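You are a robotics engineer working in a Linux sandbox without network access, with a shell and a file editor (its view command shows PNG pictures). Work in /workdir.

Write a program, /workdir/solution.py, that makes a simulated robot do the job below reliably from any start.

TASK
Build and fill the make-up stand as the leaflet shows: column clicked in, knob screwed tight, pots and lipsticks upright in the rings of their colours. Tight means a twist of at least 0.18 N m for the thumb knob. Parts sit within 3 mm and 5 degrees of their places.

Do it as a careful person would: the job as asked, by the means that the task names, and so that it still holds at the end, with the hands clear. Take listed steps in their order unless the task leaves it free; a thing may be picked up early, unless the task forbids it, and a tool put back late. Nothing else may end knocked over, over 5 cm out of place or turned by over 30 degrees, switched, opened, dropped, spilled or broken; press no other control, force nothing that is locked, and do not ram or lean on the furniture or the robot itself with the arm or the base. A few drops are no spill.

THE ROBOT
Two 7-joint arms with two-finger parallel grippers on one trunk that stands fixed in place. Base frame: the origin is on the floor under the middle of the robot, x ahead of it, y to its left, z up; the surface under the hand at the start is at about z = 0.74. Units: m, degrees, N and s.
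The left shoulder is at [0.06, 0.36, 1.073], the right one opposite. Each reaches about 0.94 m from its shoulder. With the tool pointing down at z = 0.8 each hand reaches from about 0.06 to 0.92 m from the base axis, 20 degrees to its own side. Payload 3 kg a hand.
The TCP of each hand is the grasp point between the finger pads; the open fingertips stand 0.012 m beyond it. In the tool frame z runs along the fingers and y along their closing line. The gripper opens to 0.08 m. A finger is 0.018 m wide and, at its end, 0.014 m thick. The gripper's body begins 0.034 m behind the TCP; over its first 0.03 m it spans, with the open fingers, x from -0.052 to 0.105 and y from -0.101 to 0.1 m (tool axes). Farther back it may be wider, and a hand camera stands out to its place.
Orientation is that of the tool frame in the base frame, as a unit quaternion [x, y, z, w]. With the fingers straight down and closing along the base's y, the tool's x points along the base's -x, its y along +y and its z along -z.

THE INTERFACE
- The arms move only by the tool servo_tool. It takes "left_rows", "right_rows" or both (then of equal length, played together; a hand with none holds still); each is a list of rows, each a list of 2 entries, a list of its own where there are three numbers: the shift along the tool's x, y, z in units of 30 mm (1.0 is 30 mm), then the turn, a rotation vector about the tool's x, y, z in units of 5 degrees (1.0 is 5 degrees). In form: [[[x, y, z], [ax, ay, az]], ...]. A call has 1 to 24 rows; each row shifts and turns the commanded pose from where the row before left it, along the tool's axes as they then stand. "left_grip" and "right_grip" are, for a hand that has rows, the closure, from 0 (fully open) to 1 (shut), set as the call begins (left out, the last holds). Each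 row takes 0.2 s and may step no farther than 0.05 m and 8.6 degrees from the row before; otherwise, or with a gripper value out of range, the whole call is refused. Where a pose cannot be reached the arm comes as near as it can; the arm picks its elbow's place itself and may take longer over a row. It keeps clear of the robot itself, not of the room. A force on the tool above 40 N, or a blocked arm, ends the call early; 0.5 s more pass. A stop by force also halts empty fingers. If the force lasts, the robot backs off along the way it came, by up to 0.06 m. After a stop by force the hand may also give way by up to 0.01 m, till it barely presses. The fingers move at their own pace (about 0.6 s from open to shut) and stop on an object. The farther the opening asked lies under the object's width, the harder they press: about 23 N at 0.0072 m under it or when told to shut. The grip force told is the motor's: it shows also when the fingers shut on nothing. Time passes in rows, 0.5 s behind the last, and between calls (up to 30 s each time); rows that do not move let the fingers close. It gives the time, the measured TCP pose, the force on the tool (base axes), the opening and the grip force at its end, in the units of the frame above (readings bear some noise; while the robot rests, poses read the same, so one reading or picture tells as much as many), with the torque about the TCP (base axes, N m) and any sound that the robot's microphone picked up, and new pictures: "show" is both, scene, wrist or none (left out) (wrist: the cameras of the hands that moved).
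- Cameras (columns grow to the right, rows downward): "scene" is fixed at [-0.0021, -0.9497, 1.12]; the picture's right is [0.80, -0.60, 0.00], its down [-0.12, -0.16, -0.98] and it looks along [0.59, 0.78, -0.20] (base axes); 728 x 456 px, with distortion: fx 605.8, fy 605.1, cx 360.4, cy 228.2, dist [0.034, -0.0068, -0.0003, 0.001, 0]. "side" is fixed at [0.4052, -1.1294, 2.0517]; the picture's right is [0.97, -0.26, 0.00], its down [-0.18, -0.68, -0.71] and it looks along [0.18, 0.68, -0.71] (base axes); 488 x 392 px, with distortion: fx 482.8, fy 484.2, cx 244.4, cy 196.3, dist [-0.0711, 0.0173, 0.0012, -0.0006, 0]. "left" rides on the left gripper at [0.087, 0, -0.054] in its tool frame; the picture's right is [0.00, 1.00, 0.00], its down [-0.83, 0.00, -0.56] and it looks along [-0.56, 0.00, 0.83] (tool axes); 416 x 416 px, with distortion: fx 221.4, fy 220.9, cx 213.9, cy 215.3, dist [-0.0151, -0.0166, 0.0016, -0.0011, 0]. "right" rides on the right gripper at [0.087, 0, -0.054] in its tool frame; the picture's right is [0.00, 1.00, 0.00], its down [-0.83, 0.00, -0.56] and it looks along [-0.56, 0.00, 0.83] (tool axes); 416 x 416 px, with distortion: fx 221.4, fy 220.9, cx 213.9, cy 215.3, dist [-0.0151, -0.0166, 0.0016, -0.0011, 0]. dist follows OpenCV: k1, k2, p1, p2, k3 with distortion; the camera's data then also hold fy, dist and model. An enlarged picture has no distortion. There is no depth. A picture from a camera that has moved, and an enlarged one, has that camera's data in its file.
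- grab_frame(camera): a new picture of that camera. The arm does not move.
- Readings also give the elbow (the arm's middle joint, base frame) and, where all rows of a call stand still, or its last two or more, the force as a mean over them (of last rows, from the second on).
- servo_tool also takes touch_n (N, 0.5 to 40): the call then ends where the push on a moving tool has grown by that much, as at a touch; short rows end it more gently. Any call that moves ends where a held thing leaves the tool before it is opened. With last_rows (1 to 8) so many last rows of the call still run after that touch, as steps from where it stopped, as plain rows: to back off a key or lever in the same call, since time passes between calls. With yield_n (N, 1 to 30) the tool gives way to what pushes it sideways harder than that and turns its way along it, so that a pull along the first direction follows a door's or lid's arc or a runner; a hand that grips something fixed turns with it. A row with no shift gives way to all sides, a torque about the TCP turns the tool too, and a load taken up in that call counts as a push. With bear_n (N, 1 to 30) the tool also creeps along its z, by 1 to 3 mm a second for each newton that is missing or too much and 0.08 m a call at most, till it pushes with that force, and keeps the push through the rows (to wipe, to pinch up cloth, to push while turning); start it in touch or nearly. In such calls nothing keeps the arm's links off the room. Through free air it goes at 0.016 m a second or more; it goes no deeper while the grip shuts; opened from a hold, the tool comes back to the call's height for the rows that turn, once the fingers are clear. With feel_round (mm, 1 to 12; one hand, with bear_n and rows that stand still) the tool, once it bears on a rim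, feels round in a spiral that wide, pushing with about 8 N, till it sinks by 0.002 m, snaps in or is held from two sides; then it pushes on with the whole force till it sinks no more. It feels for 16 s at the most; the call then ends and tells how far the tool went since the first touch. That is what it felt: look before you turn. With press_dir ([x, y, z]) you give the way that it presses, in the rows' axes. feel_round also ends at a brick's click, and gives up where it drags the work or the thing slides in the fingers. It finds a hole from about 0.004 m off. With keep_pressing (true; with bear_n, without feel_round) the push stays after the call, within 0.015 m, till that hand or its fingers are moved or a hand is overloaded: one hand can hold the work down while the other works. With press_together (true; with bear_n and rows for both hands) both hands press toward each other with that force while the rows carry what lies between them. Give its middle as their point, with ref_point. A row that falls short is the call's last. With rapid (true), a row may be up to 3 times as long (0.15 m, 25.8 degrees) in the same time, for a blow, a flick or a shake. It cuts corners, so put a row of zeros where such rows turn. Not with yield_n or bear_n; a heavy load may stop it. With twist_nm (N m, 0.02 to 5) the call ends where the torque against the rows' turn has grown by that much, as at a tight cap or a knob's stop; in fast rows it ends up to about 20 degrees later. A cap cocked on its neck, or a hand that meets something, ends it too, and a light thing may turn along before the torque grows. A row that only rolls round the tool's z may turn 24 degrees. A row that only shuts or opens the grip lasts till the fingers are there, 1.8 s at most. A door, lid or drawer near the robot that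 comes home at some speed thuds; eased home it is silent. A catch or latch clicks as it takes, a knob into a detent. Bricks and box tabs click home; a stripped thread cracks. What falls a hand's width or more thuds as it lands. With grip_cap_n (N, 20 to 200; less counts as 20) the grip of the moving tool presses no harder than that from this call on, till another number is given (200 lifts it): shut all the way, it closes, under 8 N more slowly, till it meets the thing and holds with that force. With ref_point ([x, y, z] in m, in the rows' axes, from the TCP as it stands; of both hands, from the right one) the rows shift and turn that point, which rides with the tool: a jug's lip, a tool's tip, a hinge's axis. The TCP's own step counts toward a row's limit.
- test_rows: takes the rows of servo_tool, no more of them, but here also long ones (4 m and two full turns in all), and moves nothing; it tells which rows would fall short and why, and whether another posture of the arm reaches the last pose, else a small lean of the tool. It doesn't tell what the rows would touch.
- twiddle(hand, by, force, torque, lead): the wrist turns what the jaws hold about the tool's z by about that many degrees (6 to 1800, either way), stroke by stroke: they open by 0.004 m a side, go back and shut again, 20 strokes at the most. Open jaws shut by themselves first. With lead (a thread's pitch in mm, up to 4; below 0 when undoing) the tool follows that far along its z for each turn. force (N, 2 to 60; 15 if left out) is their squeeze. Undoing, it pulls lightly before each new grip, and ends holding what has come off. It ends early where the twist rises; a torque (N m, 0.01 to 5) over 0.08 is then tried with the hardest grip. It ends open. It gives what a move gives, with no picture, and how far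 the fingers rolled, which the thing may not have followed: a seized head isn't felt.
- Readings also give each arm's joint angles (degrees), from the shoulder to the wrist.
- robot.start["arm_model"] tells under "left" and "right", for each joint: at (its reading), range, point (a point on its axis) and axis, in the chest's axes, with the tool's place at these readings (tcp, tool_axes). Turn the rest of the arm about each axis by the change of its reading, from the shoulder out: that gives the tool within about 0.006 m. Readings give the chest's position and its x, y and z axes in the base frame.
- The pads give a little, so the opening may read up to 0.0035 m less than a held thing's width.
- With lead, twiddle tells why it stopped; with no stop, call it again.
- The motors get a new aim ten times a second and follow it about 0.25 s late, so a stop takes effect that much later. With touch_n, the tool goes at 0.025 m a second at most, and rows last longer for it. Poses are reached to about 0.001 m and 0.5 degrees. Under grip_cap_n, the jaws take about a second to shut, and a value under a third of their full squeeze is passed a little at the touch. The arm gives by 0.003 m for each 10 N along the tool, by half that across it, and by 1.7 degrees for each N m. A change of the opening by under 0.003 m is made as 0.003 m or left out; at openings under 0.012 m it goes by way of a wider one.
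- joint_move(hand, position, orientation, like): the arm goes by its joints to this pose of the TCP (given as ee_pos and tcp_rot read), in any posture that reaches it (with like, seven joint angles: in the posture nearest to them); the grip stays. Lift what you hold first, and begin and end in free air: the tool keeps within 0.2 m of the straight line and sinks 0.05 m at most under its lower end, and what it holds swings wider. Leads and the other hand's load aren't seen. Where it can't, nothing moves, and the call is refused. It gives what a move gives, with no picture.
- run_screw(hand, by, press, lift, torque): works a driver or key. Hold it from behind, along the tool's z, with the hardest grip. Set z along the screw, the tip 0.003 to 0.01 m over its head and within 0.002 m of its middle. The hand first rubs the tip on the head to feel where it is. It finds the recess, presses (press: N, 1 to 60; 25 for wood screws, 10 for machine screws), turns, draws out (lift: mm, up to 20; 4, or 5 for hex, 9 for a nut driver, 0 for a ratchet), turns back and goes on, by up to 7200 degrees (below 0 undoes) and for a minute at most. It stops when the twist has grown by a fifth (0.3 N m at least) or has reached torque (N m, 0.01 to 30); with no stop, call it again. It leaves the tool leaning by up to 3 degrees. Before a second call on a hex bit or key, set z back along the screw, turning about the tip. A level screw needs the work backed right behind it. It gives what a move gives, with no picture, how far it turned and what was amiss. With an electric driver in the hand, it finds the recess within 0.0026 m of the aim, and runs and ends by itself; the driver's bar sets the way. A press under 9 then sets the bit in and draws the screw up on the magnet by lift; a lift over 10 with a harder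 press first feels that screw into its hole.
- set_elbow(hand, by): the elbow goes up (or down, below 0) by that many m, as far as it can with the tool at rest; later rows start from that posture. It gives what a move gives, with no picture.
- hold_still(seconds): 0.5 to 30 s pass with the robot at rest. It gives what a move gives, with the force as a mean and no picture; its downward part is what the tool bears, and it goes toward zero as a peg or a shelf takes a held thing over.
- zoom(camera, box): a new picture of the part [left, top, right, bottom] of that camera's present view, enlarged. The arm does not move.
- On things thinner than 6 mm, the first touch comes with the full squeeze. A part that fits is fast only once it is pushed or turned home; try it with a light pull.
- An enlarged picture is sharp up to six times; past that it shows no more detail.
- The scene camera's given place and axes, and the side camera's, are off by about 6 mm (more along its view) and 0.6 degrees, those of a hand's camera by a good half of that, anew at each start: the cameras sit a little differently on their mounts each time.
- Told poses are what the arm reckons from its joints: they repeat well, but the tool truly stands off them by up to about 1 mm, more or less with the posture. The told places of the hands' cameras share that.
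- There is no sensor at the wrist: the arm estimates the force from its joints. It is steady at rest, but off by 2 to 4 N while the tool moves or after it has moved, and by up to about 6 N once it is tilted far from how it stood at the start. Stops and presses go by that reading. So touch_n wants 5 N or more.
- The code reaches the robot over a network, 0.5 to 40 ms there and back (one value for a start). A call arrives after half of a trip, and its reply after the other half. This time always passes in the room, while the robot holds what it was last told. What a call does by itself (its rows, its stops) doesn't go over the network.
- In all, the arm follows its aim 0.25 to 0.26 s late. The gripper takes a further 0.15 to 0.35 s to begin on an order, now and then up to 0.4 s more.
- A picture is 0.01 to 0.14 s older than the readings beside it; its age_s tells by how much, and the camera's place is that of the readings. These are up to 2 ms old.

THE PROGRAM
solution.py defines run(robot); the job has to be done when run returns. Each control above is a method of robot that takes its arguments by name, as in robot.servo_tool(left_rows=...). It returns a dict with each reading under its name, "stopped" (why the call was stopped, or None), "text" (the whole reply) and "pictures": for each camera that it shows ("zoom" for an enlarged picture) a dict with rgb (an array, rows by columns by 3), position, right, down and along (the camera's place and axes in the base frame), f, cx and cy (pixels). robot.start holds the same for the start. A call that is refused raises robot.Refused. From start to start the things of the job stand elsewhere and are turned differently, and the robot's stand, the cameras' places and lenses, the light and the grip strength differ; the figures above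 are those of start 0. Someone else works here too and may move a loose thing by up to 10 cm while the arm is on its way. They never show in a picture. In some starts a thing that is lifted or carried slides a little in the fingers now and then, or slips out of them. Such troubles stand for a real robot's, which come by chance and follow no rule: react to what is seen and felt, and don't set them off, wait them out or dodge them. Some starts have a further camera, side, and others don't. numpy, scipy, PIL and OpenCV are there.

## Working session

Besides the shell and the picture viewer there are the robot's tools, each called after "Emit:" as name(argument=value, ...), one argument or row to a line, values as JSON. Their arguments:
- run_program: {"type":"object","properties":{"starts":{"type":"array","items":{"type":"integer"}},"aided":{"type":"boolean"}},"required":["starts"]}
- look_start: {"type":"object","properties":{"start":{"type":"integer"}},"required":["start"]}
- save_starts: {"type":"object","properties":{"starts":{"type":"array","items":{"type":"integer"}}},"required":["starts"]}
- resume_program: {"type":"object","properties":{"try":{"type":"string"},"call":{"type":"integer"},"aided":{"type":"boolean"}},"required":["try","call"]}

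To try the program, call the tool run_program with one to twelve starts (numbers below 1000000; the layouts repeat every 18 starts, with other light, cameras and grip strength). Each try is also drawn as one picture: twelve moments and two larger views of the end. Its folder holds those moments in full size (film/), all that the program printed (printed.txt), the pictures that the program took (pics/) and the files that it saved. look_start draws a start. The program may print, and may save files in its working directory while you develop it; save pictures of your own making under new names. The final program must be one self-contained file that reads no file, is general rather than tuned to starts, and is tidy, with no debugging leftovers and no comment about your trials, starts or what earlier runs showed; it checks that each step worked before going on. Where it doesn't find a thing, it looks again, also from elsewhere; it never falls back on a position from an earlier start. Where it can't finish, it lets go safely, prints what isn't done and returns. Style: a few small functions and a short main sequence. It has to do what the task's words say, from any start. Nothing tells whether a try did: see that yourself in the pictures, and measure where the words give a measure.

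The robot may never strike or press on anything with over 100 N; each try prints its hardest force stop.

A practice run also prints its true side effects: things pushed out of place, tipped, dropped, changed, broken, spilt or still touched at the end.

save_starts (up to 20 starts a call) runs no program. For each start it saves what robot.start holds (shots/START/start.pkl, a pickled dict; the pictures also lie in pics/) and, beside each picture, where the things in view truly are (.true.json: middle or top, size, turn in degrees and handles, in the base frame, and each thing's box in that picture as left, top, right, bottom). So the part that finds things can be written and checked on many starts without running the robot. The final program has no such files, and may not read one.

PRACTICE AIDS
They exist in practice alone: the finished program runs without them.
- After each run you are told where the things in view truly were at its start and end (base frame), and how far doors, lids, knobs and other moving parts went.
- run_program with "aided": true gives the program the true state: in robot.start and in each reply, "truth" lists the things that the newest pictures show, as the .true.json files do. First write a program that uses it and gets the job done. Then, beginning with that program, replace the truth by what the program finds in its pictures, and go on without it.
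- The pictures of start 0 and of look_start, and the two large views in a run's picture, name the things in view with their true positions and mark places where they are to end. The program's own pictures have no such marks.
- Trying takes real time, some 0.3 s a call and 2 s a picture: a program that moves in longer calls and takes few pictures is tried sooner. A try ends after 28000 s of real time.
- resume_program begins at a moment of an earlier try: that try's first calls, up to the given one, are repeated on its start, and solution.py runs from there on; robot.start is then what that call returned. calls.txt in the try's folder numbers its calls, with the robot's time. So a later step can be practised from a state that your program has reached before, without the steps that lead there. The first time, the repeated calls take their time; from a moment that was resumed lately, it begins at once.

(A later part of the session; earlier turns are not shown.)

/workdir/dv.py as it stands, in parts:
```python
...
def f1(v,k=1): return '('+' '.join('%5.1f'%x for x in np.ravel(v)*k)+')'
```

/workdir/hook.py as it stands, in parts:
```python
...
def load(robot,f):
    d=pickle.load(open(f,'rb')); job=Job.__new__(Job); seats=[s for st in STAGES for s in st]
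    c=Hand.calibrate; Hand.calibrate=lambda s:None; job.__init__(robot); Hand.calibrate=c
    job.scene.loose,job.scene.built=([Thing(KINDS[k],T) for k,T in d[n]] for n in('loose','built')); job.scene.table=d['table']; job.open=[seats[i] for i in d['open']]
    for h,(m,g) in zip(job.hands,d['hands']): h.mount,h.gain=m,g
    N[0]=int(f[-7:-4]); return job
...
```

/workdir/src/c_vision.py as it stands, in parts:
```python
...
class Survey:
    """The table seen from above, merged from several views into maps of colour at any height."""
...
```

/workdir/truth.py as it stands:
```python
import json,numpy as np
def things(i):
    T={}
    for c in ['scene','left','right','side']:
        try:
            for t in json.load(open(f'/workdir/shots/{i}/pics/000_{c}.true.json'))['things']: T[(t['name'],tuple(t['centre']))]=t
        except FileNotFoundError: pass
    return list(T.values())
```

View /workdir/start0/pics/000_side.png

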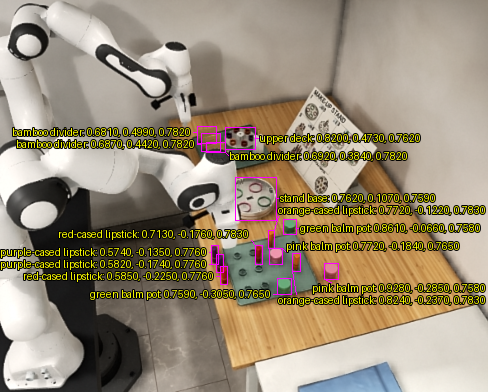

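```bash
cd /workdir && ls runs | tail -30; ls runs/018_*112*/ | head -20; cat t4.py; cat t6.py; cat t9.py; cat t19.py; cat all4.sh; cat tr.py; cat build.sh; diff <(cat src_018/b_parts.py) src/b_parts.py | grep -A8 -B1 DIVIDER | head -40
```

```text
007_start10
007_start11
007_start12
007_start13
007_start14
007_start15
007_start16
007_start17
007_start9
008_start0
009_start0
010_start21
011_start23
012_start23
013_start23
014_start23
015_start23
016_start23
017_start23
018_start109
018_start110
018_start111
018_start112
018_start114
018_start115
018_start118
018_start120
018_start122
018_start123
019_start112
calls.txt
film
film.png
fit_027_base.jpg
fit_027_base.pkl
fit_035_base.jpg
fit_035_base.pkl
fit_039_column.jpg
fit_039_column.pkl
fit_045_column.jpg
fit_045_column.pkl
fit_075_column.jpg
fit_075_column.pkl
fit_081_column.jpg
fit_081_column.pkl
fit_084_column.jpg
fit_084_column.pkl
fit_092_column.jpg
fit_092_column.pkl
fit_098_column.jpg
from t6 import *
for s in map(int,sys.argv[1:]):
    t0=time.time(); S,sc=detect(views(s)); E=errs(sc,s); save(sc,f'v/scene{s}.pkl')
    c=[t for t in sc.loose if t.kind is COLUMN]
    c='%.0f yaw %.0f roll %.0f'%(1000*norm(apply(c[0].pose,np.array([0,0,.043]))[:2]-[.06,.36]),heading(c[0].pose[:3,2 if abs(c[0].pose[2,2])<.5 else 0]),c[0].pose[2,0]) if c else None
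    print(s,'%.0fs'%(time.time()-t0),len(sc.loose),'max',abs(E).max(0).round(),c,' '.join(n+str([round(float(x),2) for x in q]).replace(' ','').replace('0.','.') for n,q in sc.log if n in('tra','col','div')))
    Image.fromarray(topmap(S,sc)).save(f'v/top{s}.png')
from dv import *
import sys,os
def views(s):
    f=f'v/views{s}.pkl'
    if not os.path.exists(f):
        vs=oldviews(s)
        for v in vs: v.maps={}
        pickle.dump(vs,open(f,'wb'))
    return pickle.load(open(f,'rb'))
if __name__=='__main__':
  for s in map(int,sys.argv[1:]):
    t0=time.time(); S=Survey(views(s)); TT=[t for t in T_true(s) if 'divider' in t['name']]
    poses=[pose((0,0,TRAY),yaw) for yaw in np.arange(0,180,10)]
    sc=np.array([S.score(DIVIDER,T) for T in poses]); best=sc.max(0); out=[]
    for k in range(40):
        i,j=np.unravel_index(best.argmax(),best.shape); T=pose((*S.GRID[i,j],0))@poses[sc[:,i,j].argmax()]; q=best[i,j]
        best[norm(S.GRID-S.GRID[i,j],axis=-1)<0.012]=-1
        th=Thing(DIVIDER,T); m=fit(th,S.views,(4,4,2),(0,0,6))
        d=[norm(th.pose[:2,3]-t['centre'][:2]) for t in TT]; ok=min(d)<.005
        out.append((k,q,m,int(np.argmin(d)) if ok else -1))
    tr={}
    for k,q,m,i in out:
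        if i>=0 and i not in tr: tr[i]='%d:%.2f/%.2f'%(k,q,m)
    g=sorted([o for o in out if o[3]<0],key=lambda o:-o[2])[:3]
    print(s,'%.0fs'%(time.time()-t0),len(TT),list(tr.values()),'ghost',['%d:%.2f/%.2f'%o[:3] for o in g])
from t6 import *
H=[Hand(FakeRobot,'left'),Hand(FakeRobot,'right')]
def desc(p):
    if not p: return '-'
    T=p.start@p.grip.approach
    return '%s%.1f/t%.0f'%(p.hand.side[0],p.cost,np.degrees(np.arccos(min(1,-T[2,2]))))+('s%.0f'%norm(turn_of(inv(p.grip.hold)@p.grip.approach)) if norm(p.grip.hold-p.grip.approach)>.01 else '')
for s in map(int,sys.argv[1:]):
    t0=time.time(); sc=loadscene(s); out=[]
    base=[t for t in sc.loose if t.kind is BASE][0]; sc.loose.remove(base); sc.built=[base]
    spots=Survey.GRID[sc.room(base)>.1075]; far=np.max([norm(spots-h.shoulder[:2],axis=1) for h in H],axis=0); yaw=heading(base.pose[:3,0])
    base.pose=pose((*spots[far.argmin()],.758),yaw+np.clip(yaw%90,25,65)-yaw%90)
    for st in STAGES:
        o=[]; seats=list(st)
        while seats:
            L=[(p,seat) for t in sc.loose if any(t.kind is q.kind for q in seats) for P in [sc.pickups(H,t)] for seat in seats if seat.kind is t.kind for p in [sc.complete(P,sc.place(seat))] if p]
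            if L: p,seat=min(L,key=lambda x:x[0].cost); t=p.thing; o.append(desc(p))
            else:
                seat=seats[0]; t=[t for t in sc.loose if t.kind is seat.kind][0]; p=sc.staging(H,t,sc.place(seat)); o.append('R'+desc(p)+(f1(p.goal[:2,3],100) if p else f1(t.pose[:2,3],1000)))
            seats.remove(seat); sc.loose.remove(t); t.pose=base.pose@seat.pose; sc.built.append(t)
        out.append(' '.join(x for x in o if 'R' in x) or max(o,key=lambda x:float(x[1:].split('/')[0])))
    print(s,'%.0fs'%(time.time()-t0),f1(base.pose[:2,3],100),' | '.join(out))
# flip evidence on logged surveys and hover views
from dv import *
import glob,sys,collections
R=collections.defaultdict(list)
for d in sorted(glob.glob('runs/018_*')):
    s=int(d.split('start')[1]); V=pickle.load(open(sorted(glob.glob(d+'/views_*.pkl'))[0],'rb')); st=pickle.load(open(sorted(glob.glob(d+'/state_*.pkl'))[0],'rb'))
    L=[Thing(KINDS[k],T) for k,T in st['loose']]
    for t in L:
        if t.kind.mark is None: continue
        o=[x for x in L if x is not t and norm(x.pose[:3,3]-t.pose[:3,3])<.15]; f=Thing(t.kind,t.pose@[w for w in t.kind.twins if w[2,2]<0][0])
        R[t.kind.name].append((marked(t,V,o),marked(f,V,o)))
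    for f in sorted(glob.glob(d+'/fit_*.pkl')):
        if not any(k in f for k in('pot','lipstick','column')): continue
        v,(t,),o,dd=loadfit(f)
        if norm(t.pose[:3,3]-dd['tool'][:3,3])<.085 or dd['tool'][2,3]>.93: continue
        g=Thing(t.kind,t.pose@[w for w in t.kind.twins if w[2,2]<0][0]); R['hover '+t.kind.name].append((marked(t,[v],o),marked(g,[v],o)))
print(np.array(R["column"]).T)
for k,v in sorted(R.items()):
    v=np.array(v); i=np.argsort(v[:,0]-v[:,1]); print(k,len(v),'med',np.median(v,0),'worst',*['%.2f/%.2f'%tuple(x) for x in v[i[:5]]])
export OMP_NUM_THREADS=1; python3 $1 0 1 2 3 4 5 6 7 8 > v/o1.txt 2>&1 & python3 $1 9 10 11 12 13 14 15 16 17 > v/o2.txt 2>&1; wait; cat v/o1.txt v/o2.txt
# short account of logs: troubles with what led to them
import sys,glob,re
n=int(sys.argv[2]) if len(sys.argv)>2 else 0
for d in sorted(glob.glob('runs/%s*'%sys.argv[1]),key=lambda d:int(d.split('start')[1])):
    L=open(d+'/log.txt').read().split('\n'); s=int(d.split('start')[1]); g=''
    try: last=open(d+'/printed.txt').read().strip().split('\n')[-1][:90]
    except: last='?'
    print('==',s,'L%d'%(s%18),'grasps',sum('GRASP' in l for l in L),'feel',sum('feel_=' in l for l in L),last)
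    for i,l in enumerate(L):
        if 'GRASP' in l: g=l
        if 'TROUBLE' in l:
            print('  ',re.sub(r' (cost|dir|cam|reach) \S+','',g)[:70].replace('GRASP ',''),'->',l.replace('TROUBLE ','')[:110])
            for k in range(max(0,i-n),i): print('        ',L[k][:170])
#!/bin/sh
cd /workdir && cat src/*.py > sol.py
< FACE = [box((-30, -10, 10, 30), [0], [z]) for z in (15, 40, 67)]
< DIVIDER = Kind('divider', [Solid(slab(40, 2, 0, 0, 70), 'wood'), Solid(slab(40, 2, 0, 70), 'wood', False)], 2, [pose()],
<                [(row, 'wood') for row in FACE] + [(box((-47, 47), (-7, 7), [4]), 'tray')]
<                + [(box((-30, -15, 0, 15, 30), [0], [z]), 'edge') for z in (12, 73)]
---
> FACE = [box((-30, -10, 10, 30), [0], [z]) for z in (15, 40, 60)]
> DIVIDER = Kind('divider', [Solid(slab(40, 2, 0, 0, 70), 'wood'), Solid(slab(40, 2, 0, 70), 'wood', False)], 2,
>                [pose(), pose((0, 35 * MM, 2 * MM), roll=90)],
>                [(row, 'wood') for row in FACE] + [(box((-30, -15, 0, 15, 30), [0], [z]), 'edge') for z in (0, 70)]
106,107c131,134
<                [(row, 'tray') for row in FACE],
<                [Grip(63, 4, abs(x) / 10 + abs(pitch) / 15, pitch, x=x) for x in (0, 15, -15) for pitch in (0, 15, -15)])
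---
>                [],
>                [Grip(63, 4, abs(pitch) / 10 + (x > 0), pitch, x=x) for x in (27, -27) for pitch in (0, 15, -15, 28)]
```

```bash
cd /workdir && python3 tr.py 018 | cut -c1-200; grep -h "^\[[0-9]*\] fit" runs/018_*/log.txt | awk '{print $3, $4}' | sed 's/m//' | sort | python3 -c "
import sys,collections,numpy as np
R=collections.defaultdict(list)
for l in sys.stdin:
    a,b=l.split(); R[a].append(float(b))
for k,v in R.items(): print(k,len(v),np.percentile(v,[0,3,10,50,90]).round(2))"; grep -h "^\[[0-9]*\] held" runs/018_*/log.txt | awk '{print $3, $4}' | sed 's/ m/ /' | sort | python3 -c "
import sys,collections,numpy as np
R=collections.defaultdict(list)
for l in sys.stdin:
    a,b=l.split(); R[a].append(float(b))
for k,v in R.items(): print('held',k,len(v),np.percentile(v,[0,3,10,50,90]).round(2))"
```

```text
== 109 L1 grasps 17 feel 13 Not done: divider, deck, knob, red lipstick, purple lipstick, orange lipstick, red lipstic
   [136] column left tilt 40 at (805.3 167.4 759.3) -> [163] the column does not click in
   [387] divider left tilt 0 at (627.7 445.1 810.3) -> [456] the divider does not go in
   [481] divider right tilt 0 at (597.2 -268.0 802.5) -> [488] the fingers missed the divider
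   [537] divider right tilt 0 at (597.4 -264.3 802.6) -> [546] the fingers missed the divider
   [569] divider left tilt 0 at (634.8 547.1 803.3) -> [576] the fingers missed the divider
   [598] divider left tilt 0 at (669.8 547.3 802.9) -> [605] the fingers missed the divider
== 110 L2 grasps 18 feel 6 Not done: red lipstick
   [340] red lipstick left tilt 0 at (570.7 -179.9 800.5) -> [367] the red lipstick is not in its seat
   [457] orange lipstick left tilt 15 at (585.8 -136.3 800.5) -> [484] the red lipstick is not to be seen
   [457] orange lipstick left tilt 15 at (585.8 -136.3 800.5) -> [504] the red lipstick is not to be seen
   [457] orange lipstick left tilt 15 at (585.8 -136.3 800.5) -> [524] the red lipstick is not to be seen
   [457] orange lipstick left tilt 15 at (585.8 -136.3 800.5) -> [544] the red lipstick is not to be seen
   [457] orange lipstick left tilt 15 at (585.8 -136.3 800.5) -> [564] the red lipstick is not to be seen
== 111 L3 grasps 7 feel 0 Not done: column, pink pot, green pot, pink pot, green pot, divider, divider, divider, div
   [62] column left tilt 20 at (895.5 357.3 770.1) -> [71] the column has slipped in the fingers
   [96] column left tilt 20 at (898.3 350.8 770.2) -> [105] the column has slipped in the fingers
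   [130] column left tilt 20 at (903.0 345.5 770.0) -> [139] the column has slipped in the fingers
   [164] column left tilt 20 at (910.9 341.2 769.7) -> [173] the column has slipped in the fingers
   [198] column left tilt 35 at (913.3 340.5 768.2) -> [208] the column sits badly in the hand
   [234] column left tilt 35 at (916.7 341.4 768.6) -> [247] the left hand did not get there: stopped in row 5 (left hand): the arm was blocked; the commanded pose i
== 112 L4 grasps 21 feel 6 The stand is built and filled.
   [35] column left tilt 35 at (886.4 345.5 767.2) -> [45] the column has slipped in the fingers
   [88] column left tilt 40 at (786.4 236.4 759.3) -> [115] the column does not click in
== 114 L6 grasps 20 feel 7 Not done: purple lipstick
   [34] column left tilt 35 at (906.5 218.5 767.9) -> [44] the column has slipped in the fingers
   [452] purple lipstick right tilt 0 at (702.9 -240.7 807.4) -> [476] the purple lipstick is not in its seat
   [521] orange lipstick right tilt 15 at (567.9 -327.4 799.6) -> [545] the purple lipstick is not to be seen
   [566] purple lipstick right tilt 30 at (602.5 -106.1 800.1) -> [569] the purple lipstick is not where it was
   [566] purple lipstick right tilt 30 at (602.5 -106.1 800.1) -> [592] the purple lipstick is not to be seen
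   [566] purple lipstick right tilt 30 at (602.5 -106.1 800.1) -> [612] the purple lipstick is not to be seen
== 115 L7 grasps 15 feel 1 Not done: divider, deck, knob, red lipstick, purple lipstick, orange lipstick, red lipstic
   [34] column left tilt 45 at (878.5 145.2 767.1) -> [44] the column has slipped in the fingers
   [172] green pot right tilt 30 at (868.7 -96.1 774.8) -> [183] the green pot has slipped out of the fingers
   [303] divider left tilt 0 at (683.1 410.4 808.7) -> [311] the divider has slipped out of the fingers
   [333] divider left tilt 0 at (731.4 526.0 803.7) -> [340] the fingers missed the divider
   [362] divider left tilt 15 at (600.4 -263.9 802.6) -> [370] the fingers missed the divider
   [392] divider right tilt 0 at (764.4 -383.8 803.9) -> [399] the fingers missed the divider
== 118 L10 grasps 8 feel 0 Not done: column, pink pot, green pot, pink pot, green pot, divider, divider, divider, div
   [51] column left tilt 40 at (701.5 592.0 759.3) -> [54] the left hand did not get there: stopped in row 13 (left hand): the arm was blocked; the commanded pose i
   [74] column left tilt 40 at (700.8 591.0 759.7) -> [76] the left hand did not get there: stopped in row 21 (left hand): the arm was blocked; the commanded pose i
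   [96] column left tilt 40 at (700.8 590.7 760.1) -> [98] the left hand did not get there: stopped in row 21 (left hand): the arm was blocked; the commanded pose i
   [118] column left tilt 40 at (700.7 590.9 759.9) -> [120] the left hand did not get there: stopped in row 21 (left hand): the arm was blocked (hand on something o
   [140] column left tilt 40 at (700.9 590.5 759.9) -> [142] the left hand did not get there: stopped in row 21 (left hand): the arm was blocked; the commanded pose 
   [162] column left tilt 40 at (700.4 591.5 760.2) -> [164] the left hand did not get there: stopped in row 21 (left hand): the arm was blocked; the commanded pose 
== 120 L12 grasps 8 feel 0 Not done: column, pink pot, green pot, pink pot, green pot, divider, divider, divider, div
   [34] column left tilt 20 at (850.7 137.2 770.1) -> [45] the left hand did not get there: stopped in row 24 (left hand): the force on the tool passed its limit at
   [70] column left tilt 20 at (850.8 137.7 770.4) -> [81] the left hand did not get there: stopped in row 23 (left hand): the force on the tool passed its limit at
   [107] column left tilt 20 at (851.8 137.1 770.5) -> [118] the left hand did not get there: stopped in row 24 (left hand): the force on the tool passed its limit a
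   [144] column left tilt 20 at (853.3 136.5 770.7) -> [155] the left hand did not get there: stopped in row 22 (left hand): the force on the tool passed its limit a
   [180] column left tilt 20 at (855.0 136.5 770.2) -> [188] the fingers missed the column
   [226] column left tilt 40 at (648.3 543.7 759.3) -> [228] the left hand did not get there: stopped in row 11 (left hand): the force on the tool passed its limit a
== 122 L14 grasps 19 feel 13 Not done: red lipstick
   [218] divider left tilt 0 at (684.2 564.3 810.1) -> [285] the divider does not go in
   [538] red lipstick right tilt 30 at (920.1 -209.6 807.5) -> [549] the red lipstick has slipped out of the fingers
   [538] red lipstick right tilt 30 at (920.1 -209.6 807.5) -> [570] the red lipstick is out of reach
   [538] red lipstick right tilt 30 at (920.1 -209.6 807.5) -> [590] the red lipstick is out of reach
   [538] red lipstick right tilt 30 at (920.1 -209.6 807.5) -> [610] the red lipstick is out of reach
   [538] red lipstick right tilt 30 at (920.1 -209.6 807.5) -> [630] the red lipstick is out of reach
== 123 L15 grasps 20 feel 5 The stand is built and filled.
held column 52 [0.11 0.16 0.29 0.71 0.8 ]
held deck 10 [0.54 0.56 0.59 0.64 0.69]
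held divider 78 [0.32 0.41 0.52 0.72 0.86]
held knob 10 [0.65 0.66 0.69 0.74 0.79]
held lipstick 62 [0.49 0.5  0.58 0.71 0.81]
held pot 62 [0.33 0.64 0.76 0.89 0.98]Traceback (most recent call last):
  File "<string>", line 5, in <module>
    a,b=l.split(); R[a].append(float(b))
                               ~~~~~^^^
ValueError: could not convert string to float: 'm0.45'
```

```bash
cd /workdir && grep -h "^\[[0-9]*\] fit" runs/018_*/log.txt | awk '{print $3, $4}' | sed 's/ m/ /' | sort | python3 -c "
import sys,collections,numpy as np
R=collections.defaultdict(list)
for l in sys.stdin:
    a,b=l.split(); R[a].append(float(b))
for k,v in R.items(): print(k,len(v),np.percentile(v,[0,3,10,50,90]).round(2))"; sed -n '/\[62\] GRASP/,/\[96\]/p' runs/018_start111/log.txt | cut -c1-170 | head -20;  sed -n '/\[34\] GRASP/,/\[110\]/p' runs/018_start114/log.txt | cut -c1-170 | head -40; sed -n '/\[452\] GRASP/,/\[480\]/p' runs/018_start114/log.txt | cut -c1-170
```

```text
base 231 [0.4  0.5  0.63 0.78 0.87]
column 39 [0.45 0.46 0.52 0.66 0.78]
deck 112 [0.45 0.49 0.6  0.74 0.82]
divider 62 [0.31 0.39 0.46 0.88 0.96]
knob 10 [0.44 0.47 0.54 0.7  0.75]
lipstick 60 [0.03 0.48 0.57 0.77 0.9 ]
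pot 59 [0.43 0.57 0.66 0.81 1.  ]
[62] GRASP column left cost 17.8 tilt 20 dir -49 cam 131 reach 0.716 at (895.5 357.3 770.1)
[65] fit column m0.81 (0.7 4.0 -1.2) yaw 0.4 at (897.8 368.1 757.6)
[68] lower -0.0 (0.1 0.7) Fz 0
[71] held column m0.29 (-0.9 -0.1 -1.0) (0.1 1.1 0.0)
[71] TROUBLE the column has slipped in the fingers
[75] lower -0.1 (0.6 0.0) Fz 1
[96] GRASP column left cost 15.5 tilt 20 dir -35 cam 145 reach 0.709 at (898.3 350.8 770.2)
[34] GRASP column left cost 12.0 tilt 35 dir 13 cam 13 reach 0.701 at (906.5 218.5 767.9)
[38] fit column m0.51 (1.7 0.7 1.1) yaw 0.5 at (907.0 214.6 759.2)
[41] lower -0.1 (-0.4 -0.0) Fz 0
[44] held column m0.14 (2.2 -0.3 0.2) (0.2 2.3 -0.5)
[44] TROUBLE the column has slipped in the fingers
[48] lower -0.5 (0.5 0.1) Fz -0
[70] GRASP column left cost 7.6 tilt 40 dir 17 cam 17 reach 0.711 at (916.8 222.1 760.5)
[74] fit column m0.66 (3.7 2.4 1.2) yaw 1.1 at (996.7 248.5 759.5)
[77] lower 0.6 (0.9 -0.6) Fz -1
[80] held column m0.71 (-1.0 -0.1 0.6) (0.2 -0.9 -0.1)
[80] held column m0.57 (0.2 -0.1 1.5) (0.2 0.4 -0.2)
[83] fit base m0.87 (1.3 1.6 -1.7) yaw -0.1 at (646.9 -0.8 757.3)
[87] held column m0.81 (-1.3 0.0 1.5) (-0.0 1.8 0.0)
[88] fit base m0.75 (-0.3 0.0 0.0) yaw 0.1 at (646.5 -0.8 757.3)
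[93] lower -3.2 (-0.8 -0.0) Fz 3
[94] lower 0.0 (0.2 -0.2) Fz 3
[95]    servo l touch=26 (643.7 3.2 835.1) F (-2.0 2.2 20.1) w34.0  heard: snap
[95] lower -1.5 (1.5 0.2) Fz 20
[98] fit base m0.88 (-0.1 1.0 -0.1) yaw 0.4 at (646.4 0.1 757.2)
[98] fit column m0.52 (0.1 0.2 -1.3) yaw -0.1 at (646.5 0.4 755.9)
[98] GRASP pink pot right cost 2.9 tilt 0 dir 3 cam -165 reach 0.683 at (818.0 -254.3 776.8)
[103] fit pot m1.00 (0.0 -0.4 -0.2) yaw 0.0 at (818.0 -254.7 747.6)
[106] lower 0.0 (0.2 -0.1) Fz 2
[109] held pot m0.91 (-0.8 -0.2 0.4) (0.2 1.0 0.0)
[112] fit base m0.81 (2.8 -1.7 1.0) yaw 0.6 at (649.2 -1.5 758.1)
[116] held pot m0.84 (0.0 0.2 0.0) (-0.3 -0.2 -0.0)
[117] fit base m0.82 (-0.2 -0.3 0.4) yaw -0.5 at (649.1 -1.8 758.5)
[122] lower 0.0 (-0.0 0.7) Fz 2
[125] fit base m0.81 (-0.0 -0.3 -0.8) yaw 0.2 at (649.1 -2.1 757.7)
[125] fit pot m0.66 (1.3 -0.6 2.1) yaw 0.0 at (593.3 -1.7 759.6)
[125] GRASP green pot right cost 2.9 tilt 0 dir -117 cam -75 reach 0.598 at (738.5 -331.5 776.1)
[128] fit pot m0.99 (2.1 -1.4 0.4) yaw -0.0 at (740.6 -332.9 747.5)
[131] lower -0.9 (-0.1 0.1) Fz 1
[134] held pot m0.95 (-1.2 0.2 -0.4) (0.2 0.8 0.0)
[137] fit base m0.64 (-0.2 -0.2 0.4) yaw -0.4 at (648.8 -2.3 758.0)
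[141] held pot m0.86 (-0.1 -0.1 0.2) (0.1 -0.5 -0.0)
[142] fit base m0.69 (0.2 0.2 0.1) yaw 0.2 at (649.1 -2.1 758.1)
[147] lower 0.1 (0.1 0.3) Fz 0
[150] fit base m0.74 (-0.1 -0.5 0.1) yaw -0.2 at (649.0 -2.7 758.2)
[150] fit pot m0.62 (0.3 -1.4 0.8) yaw 0.0 at (650.7 52.9 758.9)
[452] GRASP purple lipstick right cost 0.0 tilt 0 dir -13 cam 180 reach 0.569 at (702.9 -240.7 807.4)
[455] fit lipstick m0.64 (1.2 -0.2 -1.4) yaw -0.0 at (704.1 -240.8 745.9)
[458] lower 0.3 (-0.3 0.3) Fz 2
[461] held lipstick m0.49 (-1.2 0.0 0.0) (-0.2 0.4 0.0)
[463] fit deck m0.83 (-0.7 0.9 0.1) yaw -0.0 at (642.1 -5.5 843.7)
[467] held lipstick m0.72 (-1.6 -0.0 0.1) (0.0 2.1 0.0)
[468] fit deck m0.79 (0.1 0.0 0.2) yaw -0.1 at (642.2 -5.4 843.9)
[473] lower -0.7 (0.2 0.2) Fz 7
[476] fit deck m0.85 (-0.4 -0.3 -0.2) yaw 0.2 at (641.9 -5.7 843.7)
[476] fit lipstick m0.83 (2.6 2.0 -3.0) yaw 0.1 at (597.4 -17.4 846.7)
[476] TROUBLE the purple lipstick is not in its seat
[497] GRASP orange lipstick right cost 0.0 tilt 0 dir -68 cam 180 reach 0.579 at (723.2 -393.0 806.7)
[500] fit lipstick m0.83 (1.1 0.3 -0.8) yaw -0.0 at (724.3 -392.7 745.9)
[503] lower -0.0 (-0.4 -0.0) Fz 1
[506] held lipstick m0.67 (-1.2 -0.0 -0.4) (-0.3 1.0 0.0)
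[508] fit deck m0.73 (0.1 -0.3 -0.7) yaw -0.1 at (641.9 -6.0 843.4)
[512] held lipstick m0.70 (0.1 -0.1 -0.7) (0.2 0.9 -0.0)
[513] fit deck m0.59 (0.1 0.2 0.0) yaw 0.1 at (642.0 -5.8 843.5)
[518] lower -0.1 (0.3 -0.1) Fz 3
[521] fit deck m0.68 (-0.0 0.1 0.1) yaw 0.1 at (642.0 -5.6 843.5)
[521] fit lipstick m0.62 (1.3 1.0 -1.4) yaw 0.0 at (631.5 -52.2 848.1)
[521] GRASP orange lipstick right cost 2.1 tilt 15 dir -180 cam 180 reach 0.480 at (567.9 -327.4 799.6)
[524] fit lipstick m0.93 (1.0 1.0 0.3) yaw -0.0 at (568.8 -326.5 740.0)
[527] lower -0.2 (-0.1 0.1) Fz 1
[530] held lipstick m0.80 (-1.8 -0.1 -0.1) (0.3 1.0 0.1)
[532] fit deck m0.50 (1.4 -0.4 1.1) yaw -0.1 at (643.4 -6.1 844.7)
[536] held lipstick m0.64 (-1.2 0.0 0.5) (-0.1 0.2 -0.0)
[537] fit deck m0.47 (0.2 0.2 -0.4) yaw -0.0 at (643.5 -5.9 844.3)
[542] lower -1.8 (-0.1 1.1) Fz 4
[545] fit deck m0.45 (-0.4 -0.2 0.4) yaw 0.0 at (643.2 -6.1 844.7)
[545] fit lipstick m0.56 (1.0 1.4 -0.2) yaw 0.0 at (656.0 42.9 850.5)
[545] TROUBLE the purple lipstick is not to be seen
[566] GRASP purple lipstick right cost 3.2 tilt 30 dir 75 cam -105 reach 0.504 at (602.5 -106.1 800.1)
[569] fit lipstick m0.03 (-1.1 0.2 -0.0) yaw 0.0 at (601.4 -105.9 740.1)
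[569] TROUBLE the purple lipstick is not where it was
[592] TROUBLE the purple lipstick is not to be seen
[612] TROUBLE the purple lipstick is not to be seen
```

```bash
cd /workdir && diff src_018/c_vision.py src/c_vision.py | tail -40; sed -n '/^def can/,/^def tray/p;/^COLUMN =/,/^DECK =/p' src_018/b_parts.py; cat t14.py; ls v/*.pkl | head -50 | tr '\n' ' '; ls runs/018_*/views_*.pkl | tr '\n' ' '
```

```text
138c141,161
< def identify(thing, views, others, search=6 * MM):
---
> def marked(thing, views, others):
>     """How clearly the views show the band or stud where the thing's pose says it is."""
>     if thing.kind.mark is None:
>         return 0
>     rows, clarity = apply(thing.pose, thing.kind.mark), []
>     outward = unit(thing.kind.mark[:, 4] * [1, 1, 0]) @ thing.pose[:3, :3].T
>     for view in views:
>         facing = (unit(view.camera[:3, 3] - rows[:, 4]) * outward).sum(1)
>         seen = view.sees(rows[:, 4], [thing] + others) & (facing > max(0.8 * facing.max(), 0.15))
>         if seen.any():
>             tone = np.log(sample(view.rgb, view.project(rows[seen])[0]) + 0.05)
>             clarity += list(((tone - tone[:, :1]) * (tone - tone[:, -1:])).sum(2).max(1).clip(0, 0.16) ** 0.5)
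>     return sum(clarity) / (len(clarity) + 1) / 0.4
> 
> 
> def rest_fit(thing, views, others, search=6 * MM):
>     """Fits a thing that keeps its lean and, nearly, its height."""
>     return fit([thing], views, (4, 4, 1), (0, 0, 6 * (len(thing.kind.yaws(thing.pose, 90)) > 1)), others, search)
> 
> 
> def identify(thing, views, others):
140c163
<     turn = (0, 0, 6 if thing.kind.symmetry or abs(thing.pose[2, 2]) < 0.5 else 0)
---
>     others = [o for o in others if o is not thing and norm(o.pose[:3, 3] - thing.pose[:3, 3]) < 0.15]
142,145c165,170
<               if abs(T[2, :3]).max() > 0.99 and T[2, 2] > -0.5]
<     matches = [fit([trial], views, (4, 4, 1), turn, [o for o in others if o is not thing], search) for trial in trials]
<     thing.pose = trials[np.argmax(matches)].pose
<     return max(matches)
---
>               if abs(T[2, :3]).max() > abs(thing.pose[2, :3]).max() - 0.01]
>     matches = [rest_fit(trial, views, others) for trial in trials]
>     merits = [match + marked(trial, views, others) - 0.1 * (trial.pose[2, 2] < -0.5) + 0.04 * (trial is trials[0])
>               for match, trial in zip(matches, trials)]
>     thing.pose = trials[np.argmax(merits)].pose
>     return matches[np.argmax(merits)]
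def can(name, colour, radius, height, solids, holds, lean):
    """A round part. holds: (depth under its top, back, cost). lean: the most pitch for fitting it."""
    halo = [np.array([polar(radius + 6, a + turn, z) for turn in (-25, 25) for z in (0, height)]) * MM
            for a in (0, 90, 180, 270)]
    core = lathe((radius - 3, 3), (radius - 3, height / 2), (radius - 3, height - 1), sides=6)
    grips = [Grip(height - depth, 2 * radius, cost + abs(pitch) / 15, pitch, back, rough=abs(pitch) > lean)
             for depth, back, cost in holds for pitch in (0, 15, -15, 30, -30, 38, 45, -45)]
    return Kind(name, solids, 0, [pose()], [(core, colour)], [(h, colour) for h in halo], grips)


def tray(x, y):
COLUMN = Kind('column', [Solid(slab(17, 17, 2, 0, COLUMN_TOP), 'plastic'),
                         Solid(slab(12, 7, 0, -10, 0), 'plastic'),
                         Solid(slab(11, 6, 0, COLUMN_TOP, 93), 'plastic'),
                         Solid(lathe((3.8, 93), (3.8, STUD_TOP - 1), (3, STUD_TOP), sides=16), 'brass')],
              2, [lying(43, 17), pose((0, 0, 12 * MM))],
              [(box((-11, 11), (-11, 11), heights), 'plastic') for heights in ((6, 30), (56, 80))],
              [(apply(pose(yaw=a), box([23], (-17, 17), (10, 43, 76))), 'plastic') for a in (0, 90, 180, 270)]
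              + [(box((-17, 17), (-17, 17), [z]), 'plastic') for z in (-12, 98)],
              [Grip(78, 34, back / 3, -50, back, spin) for spin in (0, 90) for back in (0, 3)]
              + [Grip(z, 34, abs(skew) / 10 + abs(z - 43) / 20 + back / 8, pitch, back, spin, skew=skew, rough=True)
                 for z in (10, 43, 76) for back in (4, 12)
                 for pitch in (-130, -110, -90, -65, 50, 65, 90, 110, 125, 135) for spin in (0, 90)
                 for skew in (0, -15, 15, -25, 25, -35, 35)],
              [pose(yaw=a) for a in range(15, 180, 15)] + [flipped(COLUMN_TOP) @ pose(yaw=a) for a in (0, 90)])

FACE = [box((-30, -10, 10, 30), [0], [z]) for z in (15, 40, 67)]
DIVIDER = Kind('divider', [Solid(slab(40, 2, 0, 0, 70), 'wood'), Solid(slab(40, 2, 0, 70), 'wood', False)], 2, [pose()],
               [(row, 'wood') for row in FACE] + [(box((-47, 47), (-7, 7), [4]), 'tray')]
               + [(box((-30, -15, 0, 15, 30), [0], [z]), 'edge') for z in (12, 73)]
               + [(box([x], [0], (15, 30, 45, 60)), 'edge') for x in (-40, 40)],
               [(row, 'tray') for row in FACE],
               [Grip(63, 4, abs(x) / 10 + abs(pitch) / 15, pitch, x=x) for x in (0, 15, -15) for pitch in (0, 15, -15)])

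DECK = Kind('deck', [Solid(lathe((13.5, DECK_FLOOR), (13.5, 22), at=at), colour) for at, colour in STICK_RINGS]
from t6 import *
H=[Hand(FakeRobot,'left'),Hand(FakeRobot,'right')]
def prep(s):
    sc=loadscene(s)
    base=[t for t in sc.loose if t.kind is BASE][0]; sc.loose.remove(base); sc.built=[base]
    spots=Survey.GRID[sc.room(base)>.1075]; far=np.max([norm(spots-h.shoulder[:2],axis=1) for h in H],axis=0); yaw=heading(base.pose[:3,0])
    base.pose=pose((*spots[far.argmin()],.758),yaw+np.clip(yaw%90,25,65)-yaw%90)
    return sc
def pd(p):
    T=p.start@p.grip.approach; G=inv(p.thing.pose)@T
    return '%s c%.1f tilt %.0f dir %.0f reach %.3f z%.0f'%(p.hand.side[0],p.cost,np.degrees(np.arccos(min(1,-T[2,2]))),heading(T[:3,2]),p.hand.reach(T),1000*G[2,3])
if __name__=='__main__':
  for s in map(int,sys.argv[1:]):
    sc=prep(s); col=[t for t in sc.loose if t.kind is COLUMN][0]
    P=sc.pickups(H,col,True); print(s,f1(sc.built[0].pose[:2,3],1000),'col',f1(col.pose[:3,3],1000),'axis %.0f'%heading(col.pose[:3,2]),len(P),[pd(p) for p in P[:4]])
    room=sc.room(col)[::12,::12]; spots=Survey.GRID[::12,::12][room>.083]; print(len(spots), sorted({(round(a,2)) for a,b in spots}))
    ok=[]
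    for spot in spots:
        if np.min([norm(spot-h.shoulder[:2]) for h in H])>.85: continue
        ys=[]
        for yaw in range(0,360,30):
            col.pose=pose((*spot,TABLE),yaw)@COLUMN.rests[0]
            p=sc.complete(sc.pickups(H,col),sc.built[0].pose)
            if p: ys.append('%d%s%.0f'%(yaw,p.hand.side[0],p.cost))
        if ys: ok.append((f1(spot,100),ys))
    for o in ok[:14]: print('  ',o[0],' '.join(o[1]))
    print(len(ok))
v/scene0.pkl v/scene1.pkl v/scene10.pkl v/scene11.pkl v/scene12.pkl v/scene13.pkl v/scene14.pkl v/scene15.pkl v/scene16.pkl v/scene17.pkl v/scene2.pkl v/scene3.pkl v/scene4.pkl v/scene5.pkl v/scene6.pkl v/scene7.pkl v/scene8.pkl v/scene9.pkl v/views0.pkl v/views1.pkl v/views10.pkl v/views11.pkl v/views12.pkl v/views13.pkl v/views14.pkl v/views15.pkl v/views16.pkl v/views17.pkl v/views2.pkl v/views3.pkl v/views4.pkl v/views5.pkl v/views6.pkl v/views7.pkl v/views8.pkl v/views9.pkl runs/018_start109/views_023.pkl runs/018_start109/views_063.pkl runs/018_start109/views_091.pkl runs/018_start109/views_119.pkl runs/018_start109/views_190.pkl runs/018_start109/views_481.pkl runs/018_start109/views_511.pkl runs/018_start109/views_569.pkl runs/018_start109/views_598.pkl runs/018_start110/views_023.pkl runs/018_start110/views_387.pkl runs/018_start110/views_504.pkl runs/018_start110/views_524.pkl runs/018_start110/views_544.pkl runs/018_start110/views_564.pkl runs/018_start111/views_023.pkl runs/018_start111/views_062.pkl runs/018_start111/views_096.pkl runs/018_start111/views_130.pkl runs/018_start111/views_164.pkl runs/018_start111/views_198.pkl runs/018_start111/views_234.pkl runs/018_start112/views_023.pkl runs/018_start112/views_071.pkl runs/018_start112/views_141.pkl runs/018_start114/views_023.pkl runs/018_start114/views_070.pkl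 runs/018_start114/views_497.pkl runs/018_start114/views_566.pkl runs/018_start114/views_592.pkl runs/018_start114/views_612.pkl runs/018_start115/views_023.pkl runs/018_start115/views_070.pkl runs/018_start115/views_204.pkl runs/018_start115/views_333.pkl runs/018_start115/views_362.pkl runs/018_start115/views_392.pkl runs/018_start118/views_023.pkl runs/018_start118/views_074.pkl runs/018_start118/views_096.pkl runs/018_start118/views_118.pkl runs/018_start118/views_140.pkl runs/018_start118/views_162.pkl runs/018_start120/views_023.pkl runs/018_start120/views_070.pkl runs/018_start120/views_107.pkl runs/018_start120/views_144.pkl runs/018_start120/views_180.pkl runs/018_start120/views_210.pkl runs/018_start122/views_023.pkl runs/018_start122/views_309.pkl runs/018_start122/views_570.pkl runs/018_start122/views_590.pkl runs/018_start122/views_610.pkl runs/018_start122/views_630.pkl runs/018_start123/views_023.pkl 
```

```bash
cd /workdir && cat > t20.py <<'E'
from dv import *
import glob
for d in sorted(glob.glob('runs/018_*')):
    out=[]
    for f in sorted(glob.glob(d+'/state_*.pkl'))[:1]+sorted(glob.glob(d+'/state_*.pkl'))[-1:]:
        tb=pickle.load(open(f,'rb'))['table']; G=Survey.GRID
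        ys=G[0,:,1]; fx=np.array([G[tb[:,j]>0,0,0].min() if tb[:,j].any() else np.nan for j in range(len(ys))])
        xs=G[:,0,0]; ly=np.array([ys[tb[i]>0].max() if tb[i].any() else np.nan for i in range(len(xs))]); ry=np.array([ys[tb[i]>0].min() if tb[i].any() else np.nan for i in range(len(xs))])
        out.append('front'+f1([np.interp(y,ys,fx) for y in(-.3,-.1,.1,.3,.5)],1000)+' left'+f1([np.interp(x,xs,ly) for x in(.6,.75,.9)],1000)+' right'+f1([np.interp(x,xs,ry) for x in(.6,.9)],1000))
    print(d[-3:],*out,sep='\n   ')
E
python3 t20.py; cat runs/018_start112/printed.txt | head -5; ls shots/0/ shots/0/pics; python3 -c "
import truth
print({t['name'] for t in truth.things(0)})"
```

```text
109
   front(542.0 542.0 542.0 542.0 542.0) left(704.0 706.0 706.0) right(-512.0 -512.0)
   front(542.0 542.0 540.0 540.0 542.0) left(696.0 704.0 706.0) right(-512.0 -514.0)
110
   front(542.0 540.0 540.0 540.0 540.0) left(704.0 704.0 704.0) right(-514.0 -516.0)
   front(540.0 540.0 540.0 540.0 540.0) left(702.0 704.0 704.0) right(-514.0 -516.0)
111
   front(542.0 540.0 540.0 540.0 540.0) left(702.0 702.0 702.0) right(-512.0 -514.0)
   front(542.0 540.0 540.0 540.0 540.0) left(702.0 704.0 704.0) right(-512.0 -514.0)
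112
   front(542.0 542.0 542.0 542.0 542.0) left(752.0 754.0 756.0) right(-464.0 -464.0)
   front(542.0 542.0 542.0 542.0 542.0) left(754.0 756.0 756.0) right(-464.0 -464.0)
114
   front(540.0 540.0 540.0 540.0 542.0) left(602.0 604.0 604.0) right(-580.0 -580.0)
   front(542.0 540.0 540.0 540.0 542.0) left(604.0 604.0 604.0) right(-580.0 -580.0)
115
   front(542.0 542.0 540.0 540.0 542.0) left(654.0 656.0 656.0) right(-562.0 -564.0)
   front(542.0 542.0 542.0 542.0 542.0) left(652.0 656.0 658.0) right(-562.0 -564.0)
118
   front(542.0 540.0 540.0 540.0 542.0) left(654.0 654.0 654.0) right(-562.0 -566.0)
   front(542.0 540.0 540.0 540.0 540.0) left(654.0 656.0 656.0) right(-562.0 -566.0)
120
   front(542.0 542.0 542.0 542.0 542.0) left(604.0 604.0 606.0) right(-580.0 -580.0)
   front(544.0 542.0 542.0 542.0 542.0) left(604.0 606.0 606.0) right(-580.0 -580.0)
122
   front(542.0 540.0 538.0 536.0 538.0) left(768.0 804.0 806.0) right(-412.0 -412.0)
   front(542.0 540.0 538.0 538.0 538.0) left(768.0 806.0 806.0) right(-412.0 -412.0)
123
   front(542.0 540.0 540.0 540.0 540.0) left(704.0 706.0 706.0) right(-512.0 -514.0)
   front(542.0 540.0 540.0 540.0 540.0) left(704.0 706.0 706.0) right(-512.0 -514.0)
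Looking again: the column has slipped in the fingers.
Looking again: the column does not click in.
The stand is built and filled.
shots/0/:
pics
start.pkl

shots/0/pics:
000_left.json
000_left.png
000_left.true.json
000_right.json
000_right.png
000_right.true.json
000_scene.json
000_scene.png
000_scene.true.json
000_side.json
000_side.png
000_side.true.json
{'orange-cased lipstick', 'green balm pot', 'bamboo divider', 'purple-cased lipstick', 'upper deck', 'red-cased lipstick', 'pink balm pot', 'stand base'}
```

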